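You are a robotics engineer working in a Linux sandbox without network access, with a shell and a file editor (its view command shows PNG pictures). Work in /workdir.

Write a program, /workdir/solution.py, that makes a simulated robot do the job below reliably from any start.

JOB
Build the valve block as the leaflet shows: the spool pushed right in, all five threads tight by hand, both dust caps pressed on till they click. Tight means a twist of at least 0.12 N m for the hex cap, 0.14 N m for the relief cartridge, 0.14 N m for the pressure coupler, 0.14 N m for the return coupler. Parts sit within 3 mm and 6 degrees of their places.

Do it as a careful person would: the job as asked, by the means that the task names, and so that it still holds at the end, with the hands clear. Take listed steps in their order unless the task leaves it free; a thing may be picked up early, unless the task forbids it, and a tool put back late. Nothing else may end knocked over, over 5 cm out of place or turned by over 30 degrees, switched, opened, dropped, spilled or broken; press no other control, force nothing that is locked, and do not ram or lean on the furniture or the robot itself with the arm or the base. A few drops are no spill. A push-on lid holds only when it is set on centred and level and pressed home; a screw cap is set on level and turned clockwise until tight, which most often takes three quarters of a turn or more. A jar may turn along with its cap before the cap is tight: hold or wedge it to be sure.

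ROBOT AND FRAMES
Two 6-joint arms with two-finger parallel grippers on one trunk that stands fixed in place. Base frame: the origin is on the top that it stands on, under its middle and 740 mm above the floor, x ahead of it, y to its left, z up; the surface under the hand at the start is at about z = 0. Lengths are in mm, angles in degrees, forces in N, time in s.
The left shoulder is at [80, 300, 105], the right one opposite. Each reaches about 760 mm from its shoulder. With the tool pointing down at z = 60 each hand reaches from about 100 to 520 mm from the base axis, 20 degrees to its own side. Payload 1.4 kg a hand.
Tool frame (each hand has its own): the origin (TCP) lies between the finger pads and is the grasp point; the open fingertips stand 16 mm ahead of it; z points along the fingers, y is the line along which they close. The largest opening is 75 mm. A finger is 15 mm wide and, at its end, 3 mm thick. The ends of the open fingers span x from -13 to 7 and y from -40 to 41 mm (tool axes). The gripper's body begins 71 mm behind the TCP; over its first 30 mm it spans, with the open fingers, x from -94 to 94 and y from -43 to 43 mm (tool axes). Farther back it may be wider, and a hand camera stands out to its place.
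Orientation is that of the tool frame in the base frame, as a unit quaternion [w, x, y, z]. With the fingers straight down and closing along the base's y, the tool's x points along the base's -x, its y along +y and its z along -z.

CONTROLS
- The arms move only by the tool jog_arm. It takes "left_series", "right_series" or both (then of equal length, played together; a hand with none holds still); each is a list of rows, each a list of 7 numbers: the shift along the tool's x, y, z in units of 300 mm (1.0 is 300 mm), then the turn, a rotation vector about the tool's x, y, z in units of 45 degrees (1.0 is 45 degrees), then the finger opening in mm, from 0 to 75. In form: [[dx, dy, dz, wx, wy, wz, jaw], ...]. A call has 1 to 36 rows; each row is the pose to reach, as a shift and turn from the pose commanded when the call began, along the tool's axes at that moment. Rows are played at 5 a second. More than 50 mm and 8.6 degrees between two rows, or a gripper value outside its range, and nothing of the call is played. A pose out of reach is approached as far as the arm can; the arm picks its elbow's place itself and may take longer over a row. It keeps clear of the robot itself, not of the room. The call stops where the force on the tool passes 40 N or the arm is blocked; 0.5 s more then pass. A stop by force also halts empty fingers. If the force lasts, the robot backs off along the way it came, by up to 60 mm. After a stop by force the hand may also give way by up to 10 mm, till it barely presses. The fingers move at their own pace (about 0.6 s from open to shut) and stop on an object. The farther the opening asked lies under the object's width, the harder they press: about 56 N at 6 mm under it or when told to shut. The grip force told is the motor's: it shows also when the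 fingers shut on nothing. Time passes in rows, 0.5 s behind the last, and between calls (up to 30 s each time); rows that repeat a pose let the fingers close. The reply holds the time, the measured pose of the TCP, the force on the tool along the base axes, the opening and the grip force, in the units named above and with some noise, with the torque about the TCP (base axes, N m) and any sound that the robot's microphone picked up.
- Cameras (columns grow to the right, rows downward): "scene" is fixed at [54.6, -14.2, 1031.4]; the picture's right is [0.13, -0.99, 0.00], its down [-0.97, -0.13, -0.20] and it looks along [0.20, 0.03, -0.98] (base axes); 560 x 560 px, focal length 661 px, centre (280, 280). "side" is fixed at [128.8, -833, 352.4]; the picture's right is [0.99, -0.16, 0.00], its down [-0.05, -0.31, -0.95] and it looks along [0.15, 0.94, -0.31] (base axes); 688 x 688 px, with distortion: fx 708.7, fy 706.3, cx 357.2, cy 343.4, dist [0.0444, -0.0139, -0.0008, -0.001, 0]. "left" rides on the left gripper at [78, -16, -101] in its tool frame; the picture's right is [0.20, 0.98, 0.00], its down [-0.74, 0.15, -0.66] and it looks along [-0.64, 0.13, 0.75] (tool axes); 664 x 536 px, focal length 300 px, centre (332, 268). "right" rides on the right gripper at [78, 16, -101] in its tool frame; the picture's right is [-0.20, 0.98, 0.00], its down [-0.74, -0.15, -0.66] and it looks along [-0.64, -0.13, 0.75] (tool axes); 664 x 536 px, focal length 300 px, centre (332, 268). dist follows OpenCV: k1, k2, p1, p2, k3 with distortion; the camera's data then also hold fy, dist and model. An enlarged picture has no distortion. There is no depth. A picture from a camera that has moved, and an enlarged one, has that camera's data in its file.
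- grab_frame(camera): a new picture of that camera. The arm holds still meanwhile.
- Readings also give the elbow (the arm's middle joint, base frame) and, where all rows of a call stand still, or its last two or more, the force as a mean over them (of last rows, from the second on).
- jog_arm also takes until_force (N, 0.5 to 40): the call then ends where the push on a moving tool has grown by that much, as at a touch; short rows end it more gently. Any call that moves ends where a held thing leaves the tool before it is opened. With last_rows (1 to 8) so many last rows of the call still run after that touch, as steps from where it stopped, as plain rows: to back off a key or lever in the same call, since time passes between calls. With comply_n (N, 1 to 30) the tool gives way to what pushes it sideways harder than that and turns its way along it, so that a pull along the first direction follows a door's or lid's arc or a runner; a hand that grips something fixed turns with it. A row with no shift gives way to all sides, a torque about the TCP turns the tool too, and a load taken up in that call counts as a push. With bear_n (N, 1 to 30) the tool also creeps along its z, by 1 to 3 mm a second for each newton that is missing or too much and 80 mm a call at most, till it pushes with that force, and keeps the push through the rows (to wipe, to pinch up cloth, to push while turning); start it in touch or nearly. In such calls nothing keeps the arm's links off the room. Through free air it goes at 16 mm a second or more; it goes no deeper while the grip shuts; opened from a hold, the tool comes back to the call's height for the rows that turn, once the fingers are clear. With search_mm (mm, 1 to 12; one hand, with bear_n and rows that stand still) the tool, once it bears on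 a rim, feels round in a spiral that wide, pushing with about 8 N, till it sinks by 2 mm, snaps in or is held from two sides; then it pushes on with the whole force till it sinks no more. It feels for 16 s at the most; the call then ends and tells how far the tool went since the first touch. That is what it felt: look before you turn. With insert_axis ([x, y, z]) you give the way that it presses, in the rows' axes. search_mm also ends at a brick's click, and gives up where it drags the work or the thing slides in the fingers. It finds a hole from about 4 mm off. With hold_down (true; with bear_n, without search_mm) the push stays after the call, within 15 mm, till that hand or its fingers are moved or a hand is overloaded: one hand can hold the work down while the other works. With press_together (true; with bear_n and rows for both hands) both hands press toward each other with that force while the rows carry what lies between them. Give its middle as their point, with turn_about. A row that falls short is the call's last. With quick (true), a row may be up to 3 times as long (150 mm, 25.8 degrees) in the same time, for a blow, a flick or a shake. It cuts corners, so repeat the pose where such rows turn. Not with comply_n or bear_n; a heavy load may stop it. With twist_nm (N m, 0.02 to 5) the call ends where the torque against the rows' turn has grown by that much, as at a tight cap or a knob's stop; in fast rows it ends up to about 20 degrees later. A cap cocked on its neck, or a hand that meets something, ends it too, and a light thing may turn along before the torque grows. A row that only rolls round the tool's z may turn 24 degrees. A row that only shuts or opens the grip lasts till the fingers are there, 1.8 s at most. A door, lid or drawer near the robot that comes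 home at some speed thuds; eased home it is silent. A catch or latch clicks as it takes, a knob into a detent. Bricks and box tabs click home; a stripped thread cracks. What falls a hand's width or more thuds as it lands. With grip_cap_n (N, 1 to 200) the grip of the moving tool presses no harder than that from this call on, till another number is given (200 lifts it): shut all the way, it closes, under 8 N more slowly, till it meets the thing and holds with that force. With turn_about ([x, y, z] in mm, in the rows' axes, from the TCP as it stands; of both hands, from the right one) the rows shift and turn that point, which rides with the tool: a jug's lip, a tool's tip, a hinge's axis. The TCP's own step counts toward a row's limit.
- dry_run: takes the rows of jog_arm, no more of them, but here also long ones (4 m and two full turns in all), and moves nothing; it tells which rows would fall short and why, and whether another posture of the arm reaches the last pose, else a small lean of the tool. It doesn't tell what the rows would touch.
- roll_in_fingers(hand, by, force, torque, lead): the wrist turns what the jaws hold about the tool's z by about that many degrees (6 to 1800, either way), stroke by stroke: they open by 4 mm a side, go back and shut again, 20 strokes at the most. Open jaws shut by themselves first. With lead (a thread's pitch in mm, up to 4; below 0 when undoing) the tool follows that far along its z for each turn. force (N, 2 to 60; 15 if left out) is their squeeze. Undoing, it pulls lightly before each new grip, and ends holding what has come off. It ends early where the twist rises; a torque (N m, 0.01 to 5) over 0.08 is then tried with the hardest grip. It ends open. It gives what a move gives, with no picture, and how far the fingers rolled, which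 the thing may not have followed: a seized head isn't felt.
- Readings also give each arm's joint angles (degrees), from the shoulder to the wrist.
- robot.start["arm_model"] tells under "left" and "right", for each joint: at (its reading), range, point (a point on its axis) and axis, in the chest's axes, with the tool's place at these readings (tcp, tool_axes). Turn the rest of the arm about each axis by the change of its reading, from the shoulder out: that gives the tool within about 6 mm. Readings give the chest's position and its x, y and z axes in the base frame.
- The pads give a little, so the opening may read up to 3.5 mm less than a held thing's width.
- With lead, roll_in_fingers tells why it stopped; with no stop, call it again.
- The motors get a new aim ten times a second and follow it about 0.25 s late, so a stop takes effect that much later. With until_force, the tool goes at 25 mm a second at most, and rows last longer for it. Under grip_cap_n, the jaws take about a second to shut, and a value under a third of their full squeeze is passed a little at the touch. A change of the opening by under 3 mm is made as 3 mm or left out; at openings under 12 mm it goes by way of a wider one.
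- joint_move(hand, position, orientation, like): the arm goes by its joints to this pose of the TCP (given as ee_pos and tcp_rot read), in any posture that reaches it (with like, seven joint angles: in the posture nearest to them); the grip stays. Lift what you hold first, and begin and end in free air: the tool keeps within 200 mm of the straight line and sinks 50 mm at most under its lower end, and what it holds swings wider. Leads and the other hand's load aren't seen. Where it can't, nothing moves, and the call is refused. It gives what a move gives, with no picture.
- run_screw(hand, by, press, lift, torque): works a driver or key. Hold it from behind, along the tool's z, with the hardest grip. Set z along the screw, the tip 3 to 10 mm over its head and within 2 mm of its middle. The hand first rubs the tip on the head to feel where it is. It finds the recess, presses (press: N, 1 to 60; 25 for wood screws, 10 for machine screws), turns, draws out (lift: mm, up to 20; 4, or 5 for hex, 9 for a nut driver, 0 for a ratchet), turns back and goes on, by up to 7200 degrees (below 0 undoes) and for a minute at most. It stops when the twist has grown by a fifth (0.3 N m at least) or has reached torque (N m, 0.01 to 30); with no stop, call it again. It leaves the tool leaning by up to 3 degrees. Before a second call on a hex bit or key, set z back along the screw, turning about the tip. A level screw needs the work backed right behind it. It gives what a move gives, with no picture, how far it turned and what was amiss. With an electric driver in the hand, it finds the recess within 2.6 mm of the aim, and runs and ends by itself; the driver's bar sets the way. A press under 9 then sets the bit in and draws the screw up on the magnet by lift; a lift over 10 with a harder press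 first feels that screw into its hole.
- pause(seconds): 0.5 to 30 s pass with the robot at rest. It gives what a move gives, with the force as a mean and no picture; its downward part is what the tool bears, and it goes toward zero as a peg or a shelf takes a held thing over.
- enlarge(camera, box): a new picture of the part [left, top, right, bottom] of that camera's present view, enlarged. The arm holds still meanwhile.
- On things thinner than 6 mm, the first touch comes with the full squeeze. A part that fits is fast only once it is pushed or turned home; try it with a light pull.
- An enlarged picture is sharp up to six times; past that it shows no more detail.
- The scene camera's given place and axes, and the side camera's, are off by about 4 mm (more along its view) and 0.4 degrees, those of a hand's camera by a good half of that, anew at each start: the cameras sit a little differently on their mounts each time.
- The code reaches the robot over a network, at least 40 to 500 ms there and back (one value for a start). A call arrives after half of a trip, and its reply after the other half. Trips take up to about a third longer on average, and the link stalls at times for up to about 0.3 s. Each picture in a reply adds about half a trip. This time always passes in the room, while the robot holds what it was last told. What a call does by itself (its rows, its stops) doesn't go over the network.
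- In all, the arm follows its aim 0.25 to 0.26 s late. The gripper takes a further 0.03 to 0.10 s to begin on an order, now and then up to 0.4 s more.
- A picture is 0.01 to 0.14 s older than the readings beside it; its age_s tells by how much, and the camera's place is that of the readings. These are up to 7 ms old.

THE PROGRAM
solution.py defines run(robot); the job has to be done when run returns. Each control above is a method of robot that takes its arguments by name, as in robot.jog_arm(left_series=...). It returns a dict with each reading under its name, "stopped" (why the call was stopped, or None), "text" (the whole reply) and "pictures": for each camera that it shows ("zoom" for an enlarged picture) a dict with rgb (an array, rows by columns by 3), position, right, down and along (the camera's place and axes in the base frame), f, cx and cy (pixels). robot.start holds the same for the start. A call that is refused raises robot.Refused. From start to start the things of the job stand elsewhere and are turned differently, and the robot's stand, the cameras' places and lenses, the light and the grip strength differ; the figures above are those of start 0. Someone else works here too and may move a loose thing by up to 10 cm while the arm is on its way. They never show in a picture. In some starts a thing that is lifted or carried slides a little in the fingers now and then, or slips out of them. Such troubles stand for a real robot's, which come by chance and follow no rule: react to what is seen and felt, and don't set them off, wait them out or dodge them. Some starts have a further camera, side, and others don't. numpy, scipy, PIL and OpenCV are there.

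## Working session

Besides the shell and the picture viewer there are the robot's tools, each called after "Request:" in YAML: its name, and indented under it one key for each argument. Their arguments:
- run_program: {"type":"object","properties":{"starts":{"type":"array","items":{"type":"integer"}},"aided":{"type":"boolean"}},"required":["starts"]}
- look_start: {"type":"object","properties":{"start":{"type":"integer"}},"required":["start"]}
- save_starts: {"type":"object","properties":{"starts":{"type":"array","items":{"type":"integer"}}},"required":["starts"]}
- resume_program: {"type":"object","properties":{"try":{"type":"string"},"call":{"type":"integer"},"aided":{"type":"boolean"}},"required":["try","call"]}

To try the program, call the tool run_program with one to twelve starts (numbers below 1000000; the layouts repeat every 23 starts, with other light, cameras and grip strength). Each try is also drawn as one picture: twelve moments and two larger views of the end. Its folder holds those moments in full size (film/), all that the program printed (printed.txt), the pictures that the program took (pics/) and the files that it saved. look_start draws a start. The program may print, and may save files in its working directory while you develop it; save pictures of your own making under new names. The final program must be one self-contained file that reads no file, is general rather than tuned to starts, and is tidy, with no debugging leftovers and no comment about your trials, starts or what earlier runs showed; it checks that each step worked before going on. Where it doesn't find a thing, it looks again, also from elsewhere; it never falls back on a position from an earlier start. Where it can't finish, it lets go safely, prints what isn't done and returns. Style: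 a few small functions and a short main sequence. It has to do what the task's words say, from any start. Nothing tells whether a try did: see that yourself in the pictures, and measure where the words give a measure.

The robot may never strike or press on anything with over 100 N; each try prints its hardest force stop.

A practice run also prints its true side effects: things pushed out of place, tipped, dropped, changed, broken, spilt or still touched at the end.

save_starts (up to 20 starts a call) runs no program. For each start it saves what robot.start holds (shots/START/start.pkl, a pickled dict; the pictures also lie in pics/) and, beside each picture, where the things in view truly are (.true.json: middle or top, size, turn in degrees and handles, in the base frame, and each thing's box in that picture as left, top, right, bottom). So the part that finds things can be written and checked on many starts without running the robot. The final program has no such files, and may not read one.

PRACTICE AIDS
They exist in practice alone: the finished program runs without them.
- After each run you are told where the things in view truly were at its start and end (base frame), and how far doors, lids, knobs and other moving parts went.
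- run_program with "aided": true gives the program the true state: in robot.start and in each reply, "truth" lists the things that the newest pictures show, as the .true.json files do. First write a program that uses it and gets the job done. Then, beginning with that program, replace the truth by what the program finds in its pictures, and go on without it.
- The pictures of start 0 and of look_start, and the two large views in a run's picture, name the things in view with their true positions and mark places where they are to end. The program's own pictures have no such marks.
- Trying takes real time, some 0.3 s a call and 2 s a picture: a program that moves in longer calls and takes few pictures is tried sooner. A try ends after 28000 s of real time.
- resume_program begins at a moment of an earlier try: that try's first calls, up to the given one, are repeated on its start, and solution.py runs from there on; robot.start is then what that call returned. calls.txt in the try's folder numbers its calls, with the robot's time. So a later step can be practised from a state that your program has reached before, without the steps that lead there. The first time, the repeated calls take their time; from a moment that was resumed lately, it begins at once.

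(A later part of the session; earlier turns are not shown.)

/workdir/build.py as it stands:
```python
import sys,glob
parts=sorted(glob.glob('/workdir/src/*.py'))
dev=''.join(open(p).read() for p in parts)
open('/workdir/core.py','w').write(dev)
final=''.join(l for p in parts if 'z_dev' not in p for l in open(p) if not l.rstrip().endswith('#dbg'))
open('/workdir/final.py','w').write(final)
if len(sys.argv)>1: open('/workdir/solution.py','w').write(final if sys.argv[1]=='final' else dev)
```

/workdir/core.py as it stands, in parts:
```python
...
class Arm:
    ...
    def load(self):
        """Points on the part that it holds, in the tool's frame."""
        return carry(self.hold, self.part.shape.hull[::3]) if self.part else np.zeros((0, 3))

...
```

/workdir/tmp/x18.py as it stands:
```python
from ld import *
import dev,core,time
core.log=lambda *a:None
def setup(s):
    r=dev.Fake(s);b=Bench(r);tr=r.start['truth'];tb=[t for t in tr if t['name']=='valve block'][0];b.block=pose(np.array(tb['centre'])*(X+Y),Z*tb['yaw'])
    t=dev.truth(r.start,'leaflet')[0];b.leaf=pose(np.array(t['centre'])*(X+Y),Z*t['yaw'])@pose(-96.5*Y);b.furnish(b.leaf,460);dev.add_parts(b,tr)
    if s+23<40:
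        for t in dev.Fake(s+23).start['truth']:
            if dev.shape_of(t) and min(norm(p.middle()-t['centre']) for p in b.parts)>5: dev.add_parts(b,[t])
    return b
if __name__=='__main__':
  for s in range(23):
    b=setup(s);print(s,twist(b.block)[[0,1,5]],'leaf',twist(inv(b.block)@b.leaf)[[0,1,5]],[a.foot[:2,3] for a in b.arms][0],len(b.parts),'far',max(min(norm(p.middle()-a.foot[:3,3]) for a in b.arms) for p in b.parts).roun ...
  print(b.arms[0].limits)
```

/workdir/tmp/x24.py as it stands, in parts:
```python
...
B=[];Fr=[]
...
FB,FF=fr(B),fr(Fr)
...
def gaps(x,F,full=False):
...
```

```bash
cd /workdir; cat tmp/x21.py; echo ------; cat tmp/x24.py; echo ------; cat solution.py | tail -60; ls runs/ | tail -30
```

```text
from x18 import *
import re,glob,pickle,collections
b=setup(0);arms={a.name:a for a in b.arms}
D=[d for f in glob.glob('/workdir/runs/021_*/dry.pkl') for d in pickle.load(open(f,'rb'))]
free=[];hit=[];why=collections.Counter()
for name,op,path,txt in D:
    if txt is None: free.append((name,op,path[-1]));why['none']+=1;continue
    m=re.search(r'\(row (\d+): ([^;]*);',txt);k=int(m[1])-1;why[m[2],k>=8]+=1
    if 'body' in m[2] or 'itself' in m[2]:
        hit.append((name,op,path[k],k,m[2]))
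        if k: free.append((name,op,path[k-1]))
def pairs(name,op,q):
    arm=arms[name];frames=arm.foot@chain(q);fingers=carry(frames[6],finger_outline(op));links,_,radii=arm.balls
    balls=arm.ball_middles(frames);n=len(balls)
    groups={'fing':(fingers,0*fingers[:,0]),'body':(balls[:16],radii[:16]),'neck':(balls[16:19],radii[16:19]),'cam':(balls[19:22],radii[19:22]),'wrist':(balls[22:25],radii[22:25]),'fore':(balls[25:30],radii[25:30])}
    out={}
    for g,(p,r) in groups.items():
        out[g,'mastbase']=(distance(p,MAST[:1])-r).min();out[g,'mast']=(distance(p,MAST[1:])-r).min()
        if g!='fore':
            out[g,'upper']=(norm(p[:,None]-balls[30:35])-r[:,None]-radii[30:35]).min();out[g,'base']=(norm(p[:,None]-balls[35:])-r[:,None]-radii[35:]).min()
            out[g,'plate']=(distance(p,[solid(arm.foot,(72,200,20))])-r).min()
    return out
if __name__=='__main__':
    print(why)
    H=[pairs(*h[:3]) for h in hit if h[3]>=9];F=[pairs(*f) for f in free];keys=list(H[0]);H=np.array([list(h.values()) for h in H]);F=np.array([list(f.values()) for f in F])
    for j,k in enumerate(keys):
        m=H.argmin(1)==j
        print(k,m.sum(),'hit q',np.quantile(H[m,j],[.05,.25,.5,.75,.95,1]) if m.any() else '','free min',np.quantile(F[:,j],[0,.002,.01,.03]))
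------
from x21 import *
B=[];Fr=[]
for name,op,path,txt in D:
    if txt is None: Fr.append((name,path[-1]));continue
    m=re.search(r'\(row (\d+): ([^;]*); short by ([\d.]+)',txt);k=int(m[1])-1
    if 'body' in m[2] and k>=9: B.append((name,(path[k]+path[k-1])/2,float(m[3])))
def fr(L):
    q=np.array([l[1] for l in L]);return pose((60,-300,0))@chain(q)
FB,FF=fr(B),fr(Fr)
t=np.linspace(0,1,6);E=np.unique(np.array([np.roll((s,a,c),k) for s in t for a in(0,1) for c in(0,1) for k in range(3)]),axis=0)
hand=[(6,(-22,37,-20),(7,46,16)),(6,(-98,37,-70),(7,60,-20)),(6,(-100,-57,-90),(15,57,-56)),(6,(-77,-33,-190),(-11,33,-90)),(6,(70,0,-130),(106,36,-94)),(6,(0,0,-128),(70,20,-112)),(3,(-110,-40,30),(30,40,110))]
trunk=[('foot',(-44,-108,-50),(44,108,60)),(0,(-40,-40,50),(60,40,145)),(1,(-40,-40,-30),(40,40,300)),('w',(-50,-50,-50),(50,50,70)),('m',(-28,-28,0),(28,28,500))]
x0=np.array([[h[1],h[2]] for h in hand+trunk],float).ravel();x0=np.r_[x0,-18]
def gaps(x,F,full=False):
    bx=x[:-1].reshape(-1,2,3);out=[]
    for i,(l,_,_) in enumerate(hand):
        p=bx[i,0]+E*(bx[i,1]-bx[i,0])
        if i<2: p=np.vstack([p,p*(1,-1,1)])
        p=carry(F[:,l],p).astype(np.float32);row=[]
        for j,(f,_,_) in enumerate(trunk):
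            T=pose((60,-300,0)) if f=='foot' else np.eye(4) if f=='w' else pose((0,0,60),Y*x[-1]) if f=='m' else F[:,f]
            lo,hi=bx[len(hand)+j];d=np.abs(carry(inv(T).astype(np.float32),p)-((lo+hi)/2).astype(np.float32))-((hi-lo)/2).astype(np.float32)
            a,bb,c=d[...,0],d[...,1],d[...,2]
            row.append((np.sqrt(np.maximum(a,0)**2+np.maximum(bb,0)**2+np.maximum(c,0)**2)+np.minimum(np.maximum(np.maximum(a,bb),c),0)).min(1))
        out.append(row)
    out=np.array(out);return out if full else out.min((0,1))
if __name__=='__main__':
  FF=FF[gaps(x0,FF)<15];print(len(FB),len(FF),np.quantile([b[2] for b in B],[0,.1,.5,.9,1]))
  x=x0.copy();res=lambda x:np.r_[gaps(x,FB),np.minimum(gaps(x,FF),0)]
  for it in range(12):
    r=res(x);J=np.array([(res(x+.5*e)-r)/.5 for e in np.eye(len(x))]).T;w=1/(1+(r/(8 if it<4 else 3))**2)
    x=x-np.linalg.solve(J.T*w@J+(.5+.02)*np.eye(len(x)),J.T@(w*r)+.02*(x-x0));print(it,np.quantile(r[:len(FB)],[.02,.1,.25,.5,.75,.9,.98]),(r[len(FB):]<-2).sum(),flush=True)
  np.save('box.npy',x);print(x[:-1].reshape(-1,6).round(),x[-1]);g=gaps(x,FB,True).reshape(-1,len(FB));print(np.bincount(g.argmin(0),minlength=len(g)).reshape(len(hand),-1))
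------
    n=t['name']
    if n=='dust cap': return RED_CAP if t['size'][2]<20 else BLUE_CAP
    return {'poppet':POPPET,'poppet spring':SPRING,'hex cap':HEX_CAP,'relief cartridge':CARTRIDGE,'pressure coupler':PRESSURE,'return coupler':RETURN,'control spool':SPOOL}.get(n)
def dev_start(bench):
    DEV['b']=bench;tr=[t for t in bench.robot.start.get('truth',[]) if t['name']=='valve block']
    if tr: DEV['block']=pose(np.array(tr[0]['centre'])*(X+Y),Z*tr[0]['yaw']);log('true block',twist(DEV['block']))
def truth_at(bench,arm,shape):
    if 'block' not in DEV: return ''
    r=bench.robot.grab_frame(camera=arm.name)
    return [(carry(inv(DEV['block']),np.array([t['centre']]))[0].round().astype(int).tolist(),t['tilt']) for t in r['truth'] if shape_of(t) is shape]
def dev_inventory(bench):
    tr=bench.robot.start.get('truth',[])
    for p in bench.parts:
        m=carry(inv(bench.block),p.middle()[None])[0];e=[m-carry(inv(DEV['block']),np.array([t['centre']]))[0] for t in tr if shape_of(t) is p.shape] if 'block' in DEV else []
        log('  part',p.shape.name,round(p.score,2),round(p.trust(),2),m,round(offset(np.eye(4),p.place)[2]),min(e,key=norm) if e else '')
    log('memory',resource.getrusage(resource.RUSAGE_SELF).ru_maxrss//1024)

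def run(robot):
    b=Bench(robot);DEV['b']=b
    for a in b.arms: b.park(a)
    seed=int(abs(robot.start['right_joint angles'][1]*1000+robot.start['left_ee_pos'][2]*10+time.time()*1000))%100000;R=np.random.default_rng(seed)
    def selfgap(arm,q,opening):
        frames=arm.foot@chain(q);fingers=carry(frames[:,6],finger_outline(opening));links,_,radii=arm.balls
        balls=arm.ball_middles(frames);hand,trunk=links>=3,links<=1
        floor=np.minimum((balls[:,~trunk,2]-radii[~trunk]).min(1),fingers[...,2].min(1))
        return np.min([(distance(balls[:,~trunk],MAST)-radii[~trunk]).min(1),distance(fingers,MAST).min(1),
            (norm(balls[:,hand,None]-balls[:,None,trunk])-radii[hand,None]-radii[trunk]).min((1,2)),
            (norm(fingers[:,::3,None]-balls[:,None,trunk])-radii[trunk]).min((1,2))],0),floor
    out=[];t0=time.time()
    for it in range(500):
        arm=b.arms[it%2];opening=[25.,75.][it//2%2]
        for _ in range(50):
            n=300;az,tilt,roll=R.uniform(0,(360,65,360),(n,3)).T;tools=spin(Z,az)@spin(Y,tilt)@spin(Z,roll)@DOWN
            c=arm.foot[:3,3] if it%5<3 else 0*X
            tools[:,:3,3]=c+np.c_[R.uniform(-100,220,n),R.uniform(-220,220,n),R.uniform(0,1,n)**3*200]
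            q=unchain(inv(arm.foot)@tools);q=q[arm.leeway(q)>2]
            if not len(q): continue
            g,f=selfgap(arm,q,opening);q=q[(g>-8)&(g<(12 if it%3 else 50))&(f>-8)]
            if not len(q): continue
            qb=q[0];qa=qb+R.normal(0,9,(100,6));qa=qa[arm.leeway(qa)>2]
            if not len(qa): continue
            g,f=selfgap(arm,qa,opening);qa=qa[(g>45)&(f>10)]
            if len(qa): break
        else: continue
        qa=qa[norm(qa-qb).argmin()]
        path=np.vstack([np.linspace(arm.aim,qa,9)[1:],np.linspace(qa,qb,29)[1:]])
        steps=inv(arm.read_pose(arm.aim))@arm.read_pose(path)
        rows=[[*row,opening] for row in (twist(steps)/([300]*3+[45]*3)).tolist()]
        try: r=robot.dry_run(**{arm.name+'_series':rows})
        except robot.Refused as e: log(e);continue
        out.append((arm.name,opening,path,r.get(arm.name+' hand would fall short')))
        if time.time()-t0>420: break
    pickle.dump(out,open('dry.pkl','wb'));log(len(out),robot.pause(seconds=.5)['time'])
    arm=b.arms[1];real=robot.jog_arm
    def spy(**k):
        r=real(**k);log({k:v for k,v in r.items() if k not in('text','pictures','truth') and not k.startswith('left')});return r
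    robot.jog_arm=spy
    for q in ([90.5,-28.7,140.1,11.2,4.2,4.1],[90.5,-28.7,155.1,11.2,4.2,4.1]):
        try: arm.follow(list(np.linspace(arm.joints,q,25)[1:]))
        except Setback as e: log('setback',e)
015_start1
016_start0
017_start115
017_start116
017_start117
017_start118
017_start119
017_start120
017_start121
017_start122
018_start117
018_start119
018_start120
019_start123
019_start124
019_start125
019_start127
019_start128
019_start129
019_start131
019_start132
019_start133
019_start134
019_start136
019_start137
020_start127
021_start123
021_start124
021_start125
021_start127
```

```bash
cd /workdir; cat tmp/L tmp/S tmp/sub.py tmp/ld.py; cat tmp/x15.py; cat tmp/x18.py | head -60; nproc; free -g
```

```text
#!/bin/bash
sed 's/  */ /g; s/\[ /[/g; s/ \]/]/g; s/ \[\]//; s/^ //' /workdir/runs/$1/log.txt | cut -c1-${2:-150}
#!/usr/bin/env python3
import sys,cv2,numpy as np,os
run,cols,w=sys.argv[1],int(sys.argv[2]),int(sys.argv[3])
if os.path.exists('/workdir/tmp/o.png'): os.remove('/workdir/tmp/o.png')
ims=[]
for n in sys.argv[4:]:
    r,n=(n.split(':') if ':' in n else (run,n))
    ims.append(cv2.resize(cv2.imread('/workdir/runs/%s/d%03d.jpg'%(r,int(n))),(w,w*536//664),interpolation=cv2.INTER_AREA))
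ims+=[ims[0]*0]*(-len(ims)%cols)
cv2.imwrite('/workdir/tmp/o.png',np.vstack([np.hstack(ims[i:i+cols]) for i in range(0,len(ims),cols)]))
def sub(f,a,b):
    p='/workdir/src/'+f.removesuffix('.py')+'.py';s=open(p).read();assert s.count(a)==1,(f,s.count(a),a);open(p,'w').write(s.replace(a,b))
def between(f,a,b,new):
    p='/workdir/src/'+f.removesuffix('.py')+'.py';s=open(p).read();i=s.index(a);j=s.index(b,i) if b else len(s);open(p,'w').write(s[:i]+new+s[j:])
import sys,glob,os,pickle; sys.path.insert(0,'/workdir');os.chdir('/workdir/tmp')
from core import *
def load(run,n):
    d,name,place,text,block=pickle.load(open(f'/workdir/runs/{run}/d{n:03d}.pkl','rb'))
    p=Picture.__new__(Picture);p.__dict__.update(d);p.rgb=cv2.imdecode(p.rgb,1).astype(np.float32)
    return p,([s for s in SHAPES if s.name==name] or [None])[0],place,text,block
from x18 import *
for s in map(int,sys.argv[1:]):
    t0=time.time();b=setup(s);out=[]
    for st in STEPS:
        ps=[p for p in b.parts if p.shape is st.shape and not p.fitted]
        if not ps: out.append('?');continue
        p=ps[0];mouth=b.block@st.local;goal,hover=mouth@pose(-st.entry*Z),pose((st.entry+8)*mouth[:3,2]);o=''
        if st.shape is SPOOL: p.place=max(dev.truth_poses(p.truth),key=lambda P:P[:3,2]@b.block[:3,0])
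        try:
            for k in range(4):
                p.tries=1;m,d=plan_move(b,p,goal,pose(15*Z)@hover);o+='%d%s'%(m.cost,'' if d else '>')
                if d: break
                p.place=m.put@inv(m.take)@p.place
            p.place=mouth@pose(-st.seat*Z);p.fitted=True
            if st.kind==SCREW: o+='/%d'%plan_strokes(b,p,p.place)[2]
        except Setback as e: o+='FAIL';p.place=mouth@pose(-st.seat*Z);p.fitted=True
        out.append(o)
    print(s,' '.join(out),round(time.time()-t0),flush=True)
from ld import *
import dev,core,time
core.log=lambda *a:None
def setup(s):
    r=dev.Fake(s);b=Bench(r);tr=r.start['truth'];tb=[t for t in tr if t['name']=='valve block'][0];b.block=pose(np.array(tb['centre'])*(X+Y),Z*tb['yaw'])
    t=dev.truth(r.start,'leaflet')[0];b.leaf=pose(np.array(t['centre'])*(X+Y),Z*t['yaw'])@pose(-96.5*Y);b.furnish(b.leaf,460);dev.add_parts(b,tr)
    if s+23<40:
        for t in dev.Fake(s+23).start['truth']:
            if dev.shape_of(t) and min(norm(p.middle()-t['centre']) for p in b.parts)>5: dev.add_parts(b,[t])
    return b
if __name__=='__main__':
  for s in range(23):
    b=setup(s);print(s,twist(b.block)[[0,1,5]],'leaf',twist(inv(b.block)@b.leaf)[[0,1,5]],[a.foot[:2,3] for a in b.arms][0],len(b.parts),'far',max(min(norm(p.middle()-a.foot[:3,3]) for a in b.arms) for p in b.parts).round(),'near',min(min(norm(p.middle()-a.foot[:3,3]) for a in b.arms) for p in b.parts).round())
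  print(b.arms[0].limits)
2
               total        used        free      shared  buff/cache   available
Mem:               3           0           3           0           0           3
Swap:              0           0           0
```

```bash
cd /workdir; tmp/L 021_start127 600 | tail -12; python3 - <<'E'
import pickle,glob,re,collections
D=[d for f in glob.glob('/workdir/runs/021_*/dry.pkl') for d in pickle.load(open(f,'rb'))]
print(len(D))
c=collections.Counter(re.sub(r'[\d.]+','N',str(d[3]))[:260] for d in D)
for k,v in c.most_common(12): print(v,k)
E
```

```text
374/9 500 214.9
379/9 {'stopped': None, 'time': 220.6, 'right_ee_pos': [66.4, 21.2, 138.8], 'right_tcp_rot': [0.35, -0.586, 0.651, 0.331], 'right_force': [0.5, 2.3, 2.2], 'right_ft_torque': [-0.05, -0.03, 0.02], 'right_opening': 75.0, 'right_finger_force': 0.0, 'right_joint angles': [90.5, -29.0, 0.0, 139.9, 11.6, 94.3, 4.2], 'right_elbow': [60.9, -407.9, 336.0], "right joints allow a turn about the tool's z of": [120.0, -20.0], 'chest position': [0.1, -0.1, 105.0], 'chest axes': [[1.0, 0.0, 0.0], [0.0, 1.0, 0.0], [0.0, 0.0, 1.0]]}
381/9 {'stopped': None, 'time': 222.9, 'right_ee_pos': [66.5, 10.1, 114.4], 'right_tcp_rot': [0.337, -0.594, 0.659, 0.314], 'right_force': [0.3, -0.8, -0.7], 'right_ft_torque': [0.05, 0.05, 0.02], 'right_opening': 75.0, 'right_finger_force': 0.1, 'right_joint angles': [90.7, -29.2, 0.0, 143.6, 10.8, 94.6, 4.3], 'right_elbow': [61.0, -409.1, 336.1], 'right hand out of reach, approached as far as the arm can': "row 7 (row 7: the arm would meet the robot's body; short by 4.0 mm and 1.0 degrees)", "right joints allow a turn about the tool's z of": [120.0, 0.0], 'chest position': [0.1, -0.1, 105.0]
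381/9 !! lag [90.9 -28.1 155.6 10.9 4.5 4.2] [90.7 -29.1 143.6 10.8 4.6 4.3] [0. 0. 0. 0. 0. 0.]
382/9 !! short [90.9 -28.1 155.6 10.9 4.5 4.2] [90.7 -29.1 143.6 10.8 4.6 4.3] [0. 0. 0. 0. 0. 0.] time: 224.8|left_ee_pos: [262.9, 303.7, 336.5]|left_tcp_rot: [0.379, 0.0, 0.925, 0.004]|left_force: [0.2, -0.1, -0.2]|left_mean force: [0.19, 0.43, 0.15]|left_ft_torque: [-0.01, 0.0, -0.03]|left_opening: 75.0|left_finger_force: 0.0|left_joint angles: [-1.2, -25.5, 0.0, 78.6, 82.4, 89.5, -1.0]|left_e
384/9 setback the right arm was stopped: it fell short
2000
916 None
61 row N, N, N, N, N, N, N, N, N, N, N, N, N, N, N, N, N, N, N, N, N, N, N, N, N, N, N, N, N, N, N (row N: the arm would meet the robot's body; short by N mm and N degrees; another posture of the arm reaches the last pose)
26 row N, N, N, N, N, N, N, N, N, N, N, N, N, N, N, N, N, N, N, N, N, N, N, N, N, N, N, N, N (row N: joint N at its end (N is at the shoulder); short by N mm and N degrees; another posture of the arm reaches the last pose)
24 row N, N, N, N, N, N, N, N, N (row N: the arm would meet the robot's body; short by N mm and N degrees; no clear posture reaches the last pose from here)
23 row N (row N: the arm would meet the robot's body; short by N mm and N degrees; another posture of the arm reaches the last pose)
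22 row N, N, N, N, N, N, N, N, N, N, N, N, N, N, N, N, N, N, N, N, N, N, N, N, N, N, N, N, N, N (row N: the arm would meet the robot's body; short by N mm and N degrees; another posture of the arm reaches the last pose)
21 row N, N (row N: the arm would meet the robot's body; short by N mm and N degrees; no clear posture reaches the last pose from here; it does with the tool turned by [-N, N, -N] degrees about the base axes)
20 row N, N, N, N, N, N, N (row N: the arm would meet the robot's body; short by N mm and N degrees; no clear posture reaches the last pose from here)
18 row N, N, N, N, N, N, N, N, N, N, N, N (row N: the arm would meet the robot's body; short by N mm and N degrees; no clear posture reaches the last pose from here)
17 row N, N, N (row N: the arm would meet the robot's body; short by N mm and N degrees; no clear posture reaches the last pose from here)
16 row N, N, N, N, N, N, N, N (row N: the arm would meet the robot's body; short by N mm and N degrees; no clear posture reaches the last pose from here)
16 row N (row N: the arm would meet the robot's body; short by N mm and N degrees; no clear posture reaches the last pose from here; it does with the tool turned by [N, N, N] degrees about the base axes)
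```

```bash
cd /workdir; for s in 123 124 125 127 128 129 131 132 133 134 136 137; do echo "== $s"; tmp/L 019_start$s 170 | grep -a '!!' | cut -c1-150 | awk '{k=$3" "$4" "$5" "$6" "$7" "$8; gsub(/[0-9.\[\]-]/,"",k); c[k]++} END{for(k in c) print c[k],k}' | sort -rn | head -8; done
```

```text
== 123
8 lag     
6 short     
1 setback the poppet isn't where it
1 setback the blue dust cap at
== 124
4 lag     
== 125
11 lag     
7 short     
2 view failed left   
1 view failed right   
== 127
130 lag     
98 short     
5 view failed right   
3 view failed left   
3 setback the right arm was stopped:
3 setback the fingers missed the pressure
1 giving up the pressure coupler at
== 128
50 lag     
27 short     
12 setback neither hand can take the
4 view failed left   
2 view failed right   
1 giving up the red dust cap
== 129
23 lag     
20 short     
1 view failed right   
1 setback the poppet isn't where it
1 setback the fingers missed the relief
== 131
45 lag     
40 short     
3 view failed right   
1 setback the left arm was stopped:
1 giving up no hex cap is
== 132
15 lag     
7 setback the fingers missed the pressure
6 short     
2 setback the pressure coupler at P
2 setback the left arm can't go
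1 setback the poppet isn't where it
1 giving up the pressure coupler at
== 133
8 lag     
6 short     
1 view failed right   
1 resync refused    
== 134
4 lag     
3 short     
1 view failed left   
1 setback the right arm finds no
1 setback the relief cartridge isn't where
1 setback the fingers missed the pressure
== 136
265 lag     
146 short     
21 view failed left   
8 view failed right   
5 setback the left arm was stopped:
5 setback the blue dust cap isn't
4 resync refused    
3 setback the right arm was stopped:
== 137
11 lag     
8 short     
6 view failed right   
1 setback the right arm was stopped:
1 giving up no spool is to
```

```bash
cd /workdir; tmp/L 019_start128 150 | grep -a -n 'part \|true block' | head -30; tmp/L 019_start128 150 | sed -n '/== red dust/,$p' | grep -av 'lag\|short' | head -50
```

```text
1:2/0 true block [275. 30. 0. 0. 0. -90.]
148:495/70 part return coupler 0.88 0.93 [96.6 134.5 14.7] 88 [-0.4 -3.5 0.7]
149:495/70 part poppet 0.43 1.14 [-103.9 62.2 9.4] 5 [-0.9 -1.8 0.4]
150:495/70 part poppet 0.26 0.88 [14.1 -106.1 9.7] 2 [-0.9 -3.1 0.7]
151:495/70 part spool 0.75 1.07 [247.8 -49.3 22.8] 89 [-0.2 0.7 -0.2]
152:495/70 part pressure coupler 0.43 1.09 [177.9 129.9 11.5] 90 [-1.1 0.9 -0.5]
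153:495/70 part red dust cap 0.79 1.16 [-254.9 -137.5 10.7] 0 [-1.9 -3.5 1.7]
154:495/70 part blue dust cap 0.61 1.08 [-189.5 181. 10.5] 1 [1.5 -5. -0.5]
155:495/70 part hex cap 0.63 1.22 [-185.9 114.8 9.8] 2 [1.1 -5.2 -0.2]
156:495/70 part hex cap 0.58 1.17 [-129. 126. 9.9] 1 [1. -5. -0.1]
157:495/70 part spring 0.6 1.41 [-378.3 75.4 6.8] 1 [2.7 -4.6 -1.2]
158:495/70 part spring 0.38 1.42 [-79.2 144.6 7.1] 5 [-0.2 -3.4 -0.9]
159:495/70 part relief cartridge 0.65 1.12 [245.8 0.9 15.1] 90 [-1.2 -0.1 2.1]
2885/163 == red dust cap at P
2890/164 rivals [('red ', 0, 0.81, 1.26), ('red ', 178, 0.48, 0.8), ('red ', 91, 0.25, 0.24)]
2890/164 #169 red dust cap 1.26
2891/164 direct left 3056.6971659017872
2918/189 any grasp left 1547.9308622087794 95.4891489329023 3038.341148484189
2920/191 any grasp right 1547.9308622087794 95.4891489329023 3051.451215446803
2920/191 !! setback neither hand can take the red dust cap to its place
2949/193 rivals [('red ', 0, 0.87, 1.37), ('red ', 178, 0.46, 0.68), ('red ', 89, 0.32, 0.25)]
2949/193 #170 red dust cap 1.37
2949/193 direct left 3060.3895342990895
2976/218 any grasp left 1553.1922867794005 70.4891489329023 3038.4075281292376
2978/220 any grasp right 1553.1922867794005 70.4891489329023 3050.670266714721
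2978/220 !! setback neither hand can take the red dust cap to its place
3006/221 rivals [('red ', 0, 0.83, 1.28), ('red ', 178, 0.42, 0.57), ('red ', 90, 0.28, 0.21)]
3006/221 #171 red dust cap 1.28
3007/221 direct left 3057.840881787973
3032/245 any grasp left 1553.3018100624877 45.4891489329023 3038.173923693728
3035/248 any grasp right 1553.3018100624877 45.4891489329023 3051.758185638743
3035/248 !! setback neither hand can take the red dust cap to its place
3061/249 rivals [('red ', 1, 0.81, 1.17), ('red ', 178, 0.51, 0.87), ('red ', 90, 0.3, 0.24)]
3061/249 #172 red dust cap 1.17
3062/250 direct left 3097.3312362361867
3092/274 any grasp left 1578.0972702090005 45.4891489329023 3037.7933265770635
3095/277 any grasp right 1564.385812221434 45.4891489329023 3051.0133455748796
3095/277 !! setback neither hand can take the red dust cap to its place
3123/277 #173 tile
3128/282 guess hex cap 0.23 [219. 104.8 9.5]
3134/282 rivals [('hex ', 0, 0.17, 0.15), ('hex ', 177, 0.11, 0.09), ('pres', 88, 0.11, 0.23)]
3134/282 #174 hex cap 0.15
3134/282 guess blue dust cap 0.21 [212.9 176.7 11.]
3137/283 rivals [('blue', 0, 0.12, 0.17), ('blue', 61, 0.11, 0.15), ('blue', 60, 0.1, 0.13)]
3137/283 #175 blue dust cap 0.17
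3137/283 guess pressure coupler 0.2 [227. -36.2 72.]
3142/284 rivals [('hex ', 0, 0.19, 0.17), ('reli', 91, 0.17, 0.16), ('hex ', 64, 0.16, 0.19)]
3142/284 #176 hex cap 0.17
3142/284 guess blue dust cap 0.18 [214.1 262.1 11.8]
3145/286 rivals [('blue', 60, 0.12, 0.16), ('blue', 1, 0.1, 0.16), ('blue', 61, 0.09, 0.12)]
3145/286 #177 blue dust cap 0.16
3145/286 guess hex cap 0.18 [219.5 2.7 9.5]
3148/286 rivals [('hex ', 0, 0.14, 0.11), ('hex ', 178, 0.09, 0.09), ('hex ', 62, 0.09, 0.07)]
3148/286 #178 hex cap 0.11
3148/286 guess blue dust cap 0.17 [347.9 183.2 11.8]
3150/287 rivals [('blue', 61, 0.2, 0.36), ('blue', 0, 0.18, 0.31), ('blue', 60, 0.16, 0.23)]
3150/287 #179 blue dust cap 0.36
3150/287 guess hex cap 0.15 [267. 109.4 10.4]
3153/288 rivals [('spoo', 90, 0.11, 0.12), ('pres', 91, 0.1, 0.18), ('hex ', 64, 0.09, 0.12)]
3153/288 #180 spool 0.12
3153/288 survey [283.8 32.9 60.] 33 225 1
3156/289 #181 tile
3161/292 guess blue dust cap 0.21 [219.9 -172.8 11.]
```

```bash
cd /workdir; python3 build.py; cd tmp; cat > x25.py <<'E'
from x24 import *
x=np.load('box.npy');g=gaps(x,FB);o=np.argsort(-g)
print(np.quantile(g,[.02,.1,.25,.5,.75,.85,.9,.95,.98]))
for i in o[:60:2]:
    n,q,s=B[i];print(n,q,'tcp',FB[i,6,:3,3],'wrist',FB[i,4,:3,3],'elb',FB[i,2,:3,3],round(g[i]),s)
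E
python3 x25.py
```

```text
[-10.23  -4.76  -1.54   0.78   5.28  12.95  33.88 105.66 175.31]
left [-81.78  28.91  92.35  13.24  35.53 -34.96] tcp [  15.85 -813.4    98.21] wrist [ 123.08 -736.5   208.49] elb [  81.12 -446.15  335.99] 219 6.0
left [-101.15   15.24  104.84   19.42    1.71   25.58] tcp [ -14.73 -751.74   80.07] wrist [ -13.39 -672.41  232.65] elb [  42.71 -387.75  359.61] 210 5.0
left [-89.79  23.96  91.93  29.22   9.25   8.15] tcp [  41.18 -774.98   72.34] wrist [  61.54 -716.19  232.67] elb [  60.47 -427.26  346.14] 207 5.0
left [-94.75  29.96  83.7   38.81 -39.22 -36.76] tcp [ 105.44 -775.93   79.57] wrist [  24.   -733.06  224.85] elb [  47.42 -451.36  333.61] 196 5.0
left [-88.54  10.67  97.96  52.27   1.56  99.24] tcp [ 109.23 -704.74  117.42] wrist [  68.79 -644.29  273.26] elb [  61.76 -368.86  364.34] 190 2.0
left [-90.21  30.08  85.78  55.16  -0.53  93.3 ] tcp [ 103.82 -739.07   44.13] wrist [  58.47 -710.55  207.55] elb [  59.43 -452.39  333.32] 185 3.0
left [-95.28  16.05  99.97  45.65   0.67  31.76] tcp [  46.21 -679.98   65.23] wrist [  26.63 -661.24  235.06] elb [  51.44 -392.61  358.61] 179 3.0
left [-97.08  33.61  87.26  70.29 -54.12 -82.62] tcp [ 123.73 -672.43   48.96] wrist [  11.58 -689.99  178.15] elb [  39.52 -464.94  324.74] 176 6.0
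left [-84.77  36.31  86.49  64.38  11.31 -52.53] tcp [  26.2  -664.1    10.51] wrist [  96.96 -703.91  162.11] elb [  76.08 -475.67  317.61] 174 4.0
left [-99.36  23.76  82.45  70.56   1.17  54.1 ] tcp [  32.28 -666.59   93.96] wrist [  -2.2  -677.47  262.09] elb [  39.45 -424.73  346.51] 173 5.0
left [ -81.75   18.66  105.22   53.85   -1.14 -101.85] tcp [  72.29 -661.94   27.96] wrist [ 109.39 -640.76  194.54] elb [  74.99 -403.43  355.01] 171 4.0
left [-101.36   30.81   75.99   77.37   -0.82   61.74] tcp [  27.64 -669.77   80.92] wrist [ -19.15 -693.86  244.64] elb [  29.41 -452.24  331.62] 166 6.0
left [-99.98  26.49  88.95  55.93  -5.52  19.07] tcp [  24.11 -678.92   48.69] wrist [  -8.6  -689.91  217.17] elb [  36.13 -435.71  341.18] 156 6.0
left [-78.99  -2.28 131.36   5.13 -21.11 -40.97] tcp [ 166.12 -672.64   70.24] wrist [ 115.52 -585.25  209.45] elb [  61.81 -309.32  368.69] 152 5.0
left [-91.52   7.94 115.84  35.73 -10.73  35.22] tcp [ 106.84 -642.62   49.73] wrist [  51.55 -619.3   210.9 ] elb [  58.51 -356.47  366.37] 146 5.0
left [-85.06  36.99  76.45  83.89   9.61  42.4 ] tcp [  89.43 -622.89   51.41] wrist [  94.94 -704.    202.95] elb [  75.42 -478.23  315.75] 138 5.0
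left [-79.11  -8.82 106.41  85.17  53.31 104.2 ] tcp [  -2.22 -547.22  185.3 ] wrist [ 102.83 -522.57  319.2 ] elb [  56.13 -279.88  365.78] 128 4.0
left [-79.9  -13.2  123.68  52.18  10.66 -47.86] tcp [  42.17 -558.04  102.99] wrist [ 100.73 -528.62  261.98] elb [  52.93 -260.31  361.92] 107 11.0
left [-97.22 -17.43 124.58  44.08 -22.75  31.55] tcp [ 111.57 -573.55  132.59] wrist [  31.33 -526.47  277.22] elb [  67.42 -241.37  356.78] 106 4.0
left [-67.91  10.64 118.6   34.12  53.27  11.07] tcp [  56.57 -632.45   71.07] wrist [ 179.48 -594.4   185.17] elb [  85.86 -363.72  364.36] 97 4.0
left [-84.91  10.44 106.53  63.36  -0.36 -12.35] tcp [  75.51 -568.73   67.06] wrist [  87.76 -611.76  233.12] elb [  66.02 -367.58  364.53] 91 5.0
left [-96.94 -37.75 134.46  37.46  -9.57 -43.55] tcp [  26.27 -558.44  152.59] wrist [  40.46 -460.47  293.21] elb [  77.13 -159.36  313.63] 88 4.0
left [-72.15  15.86 117.44  60.38  12.2  -52.76] tcp [  64.98 -541.77   18.4 ] wrist [ 150.17 -580.04  162.8 ] elb [  88.25 -387.74  358.85] 85 5.0
left [-66.63  26.83 104.58  75.43  25.84 -15.32] tcp [  73.58 -540.5    47.77] wrist [ 190.6  -602.28  157.6 ] elb [ 115.21 -427.78  340.47] 70 4.0
left [-73.79  29.01 103.88  85.25  24.26  31.82] tcp [  68.83 -499.32   51.37] wrist [ 150.09 -609.94  154.98] elb [ 101.33 -442.19  335.77] 68 4.0
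left [-92.87  -6.75 142.4   26.97 -38.27  27.28] tcp [ 167.49 -528.9    39.08] wrist [  48.73 -525.03  163.41] elb [  60.55 -288.98  367.07] 63 4.0
left [-90.44  -1.38 127.77  48.29 -16.15 -27.46] tcp [  84.99 -529.99   30.06] wrist [  58.06 -553.33  198.3 ] elb [  59.9  -313.63  368.82] 62 6.0
left [-88.63  -7.32 116.37  65.58   9.97 -11.4 ] tcp [  27.84 -517.5   104.49] wrist [  65.83 -544.35  270.05] elb [  59.67 -286.35  366.75] 59 6.0
left [-131.77    4.37  127.54   77.16  -60.35 -111.16] tcp [  30.56 -519.36   73.87] wrist [ -90.97 -469.02  184.64] elb [  33.26 -329.94  368.13] 58 4.0
left [-79.09  14.71 110.5   76.53  19.47   6.39] tcp [  47.05 -501.26   68.59] wrist [ 115.72 -589.13  199.5 ] elb [  76.47 -385.48  360.25] 55 5.0
```

```bash
cd /workdir/tmp; sed -i 's/q=np.array(\[l\[1\] for l in L\]);return/q=np.array([l[1]*(1 if l[0]=="right" else np.array([-1,1,1,1,-1,-1])) for l in L]);return/' x24.py; time python3 x24.py; python3 x25.py | head -24
```

```text
721 765 [ 1.  3.  5.  6. 12.]
0 [-21.11 -15.49 -12.38  -7.98  -3.96  -0.9   15.27] 530
1 [-14.94  -9.54  -6.2   -2.36   0.78   3.99  21.02] 296
2 [-11.26  -6.88  -3.97  -0.62   2.17   4.89  24.01] 156
3 [-9.44 -5.83 -2.89  0.19  2.65  5.23 24.21] 95
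4 [-8.56 -5.06 -2.44  0.19  2.89  5.5  25.1 ] 78
5 [-8.17 -4.59 -2.34  0.25  2.95  5.43 26.22] 72
6 [-7.97 -4.28 -2.08  0.27  2.84  5.4  26.45] 64
7 [-8.   -4.32 -2.    0.3   2.93  5.51 26.47] 54
8 [-7.91 -4.18 -1.9   0.3   2.93  5.46 26.74] 52
9 [-7.79 -4.19 -1.84  0.27  2.89  5.46 27.07] 51
10 [-7.72 -4.21 -1.75  0.37  2.77  5.45 26.9 ] 54
11 [-7.67 -4.18 -1.73  0.36  2.76  5.39 26.97] 52
[[ -23.   37.  -20.    9.   45.   14.]
 [ -84.   45.  -72.   10.   57.  -31.]
 [ -96.  -65.  -90.    7.   64.  -58.]
 [ -75.  -34. -191.  -17.   26.  -95.]
 [  57.    6. -130.   99.   31. -102.]
 [ -10.   -6. -124.   73.   20. -108.]
 [-102.  -32.   34.   35.   35.  103.]
 [ -34. -102.  -50.   34.  105.   58.]
 [ -40.  -22.   70.   52.   28.  140.]
 [ -40.  -28.  -23.   37.   22.  300.]
 [ -43.  -34.  -50.   40.   44.   65.]
 [  -7.  -16.    9.   26.   16.  500.]] -20.571501848387456
[[137   5  20  35  13]
 [ 55  22  55  28  19]
 [ 29  23  92  11  12]
 [  0   2   1   0   0]
 [ 21  32  71   3   7]
 [  2  10   6   1   0]
 [  0   0   2   0   7]]
[-7.55 -4.13 -1.73  0.35  2.82  4.34  5.4   7.83 26.91]
right [ 94.53  43.97  67.67  62.55  36.98 -16.12] tcp [135.34 138.66  57.79] wrist [ 23.6  159.26 186.89] elb [ 43.93 -97.27 294.87] 63 6.0
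left [-81.78  28.91  92.35  13.24  35.53 -34.96] tcp [ 15.85 213.4   98.21] wrist [123.08 136.5  208.49] elb [  81.12 -153.85  335.99] 45 6.0
right [117.13 -47.7  133.32  66.58   2.63 -74.64] tcp [  29.29 -130.37  145.15] wrist [  14.97 -212.1   295.78] elb [ 139.95 -456.04  282.55] 42 2.0
left [-94.75  29.96  83.7   38.81 -39.22 -36.76] tcp [105.44 175.93  79.57] wrist [ 24.   133.06 224.85] elb [  47.42 -148.64  333.61] 40 5.0
left [-107.56  -31.44  135.38   70.35  -20.02   77.96] tcp [ 108.55 -130.74  114.26] wrist [  17.23 -164.82  255.95] elb [  95.52 -412.29  330.12] 36 1.0
left [-89.79  23.96  91.93  29.22   9.25   8.15] tcp [ 41.18 174.98  72.34] wrist [ 61.54 116.19 232.67] elb [  60.47 -172.74  346.14] 30 5.0
right [ 99.44 -32.83 141.66  55.58  -1.93 -86.25] tcp [  66.55 -106.1    71.12] wrist [  35.73 -154.08  233.36] elb [  80.21 -421.51  326.72] 28 1.0
left [-88.54  10.67  97.96  52.27   1.56  99.24] tcp [109.23 104.74 117.42] wrist [ 68.79  44.29 273.26] elb [  61.76 -231.14  364.34] 27 2.0
left [-91.98  21.44 110.76  13.32  -9.63  95.04] tcp [114.7  174.3   42.87] wrist [ 46.88  80.07 169.74] elb [  55.98 -183.54  350.63] 26 3.0
right [-76.96 -30.88 143.07  58.19   7.17 107.37] tcp [ 122.74 -478.14   56.16] wrist [  93.02 -442.54  221.76] elb [  33.92 -187.43  331.46] 23 3.0
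right [ 88.13  14.93 122.    62.32  28.05 -79.83] tcp [183.7  -78.06  35.6 ] wrist [ 68.95 -25.3  152.32] elb [  62.87 -212.01  359.99] 22 1.0
right [  80.32  -23.34  151.27   32.84   17.41 -108.95] tcp [187.11 -86.8   41.01] wrist [  88.57 -132.51  174.34] elb [  45.77 -383.41  347.3 ] 20 1.0
left [-76.23 -21.9  140.76  24.5   49.66  34.62] tcp [ 13.5  -25.28 101.76] wrist [109.78 -96.82 225.01] elb [  41.31 -376.27  349.83] 13 4.0
left [-61.8  -26.21 166.85 -15.69  38.21 -44.54] tcp [ 61.07 -29.02  58.59] wrist [ 138.37 -153.81  148.19] elb [  14.34 -385.18  341.74] 11 3.0
left [124.44 -50.39 139.69  78.07 -26.34 -50.43] tcp [ -24.05 -345.88   97.98] wrist [  16.53 -363.39  264.17] elb [ 163.77 -148.7   273.18] 9 4.0
left [ -58.68   -0.33  141.78   50.14   47.6  -110.59] tcp [ 36.44 -49.11  59.25] wrist [ 165.69 -126.29  142.39] elb [  69.62 -284.2   368.9 ] 9 4.0
right [-77.94  -4.82 138.73  65.71  53.15  61.55] tcp [ -20.77 -447.66   55.76] wrist [  99.92 -486.93  171.81] elb [  59.54 -297.84  367.96] 8 7.0
right [ 64.19 -30.51 152.83  43.77 -47.85 -57.56] tcp [  38.26 -119.12   39.72] wrist [ 122.2  -171.4   180.42] elb [  10.34 -402.69  332.34] 8 7.0
left [-34.22 -35.34 146.81  63.98   1.32  89.7 ] tcp [ 195.12 -256.67   46.14] wrist [ 161.75 -230.79  212.85] elb [ -49.77 -374.66  320.24] 8 5.0
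right [ 61.19  12.49 125.37  46.17 -32.49 109.37] tcp [89.48 11.53 28.99] wrist [195.38 -53.89 147.65] elb [  97.17 -232.43  362.65] 8 5.0
left [-86.48 -50.84 160.88   5.88   5.75   2.76] tcp [ 61.57 -37.35  99.97] wrist [  68.13 -167.76  211.88] elb [  48.66 -484.42  271.59] 7 4.0
right [ 69.24  16.18 113.37  50.76 -21.71 103.06] tcp [82.03 44.06 36.28] wrist [173.52  -0.44 174.92] elb [  93.16 -212.49  358.44] 7 6.0
left [-21.23  -8.85 140.04  66.72  15.19 -39.58] tcp [ 128.78 -197.51   44.11] wrist [ 228.31 -234.6   179.36] elb [  40.79 -307.46  365.76] 7 5.0
real	1m27.296s
user	1m28.556s
sys	0m0.056s
```

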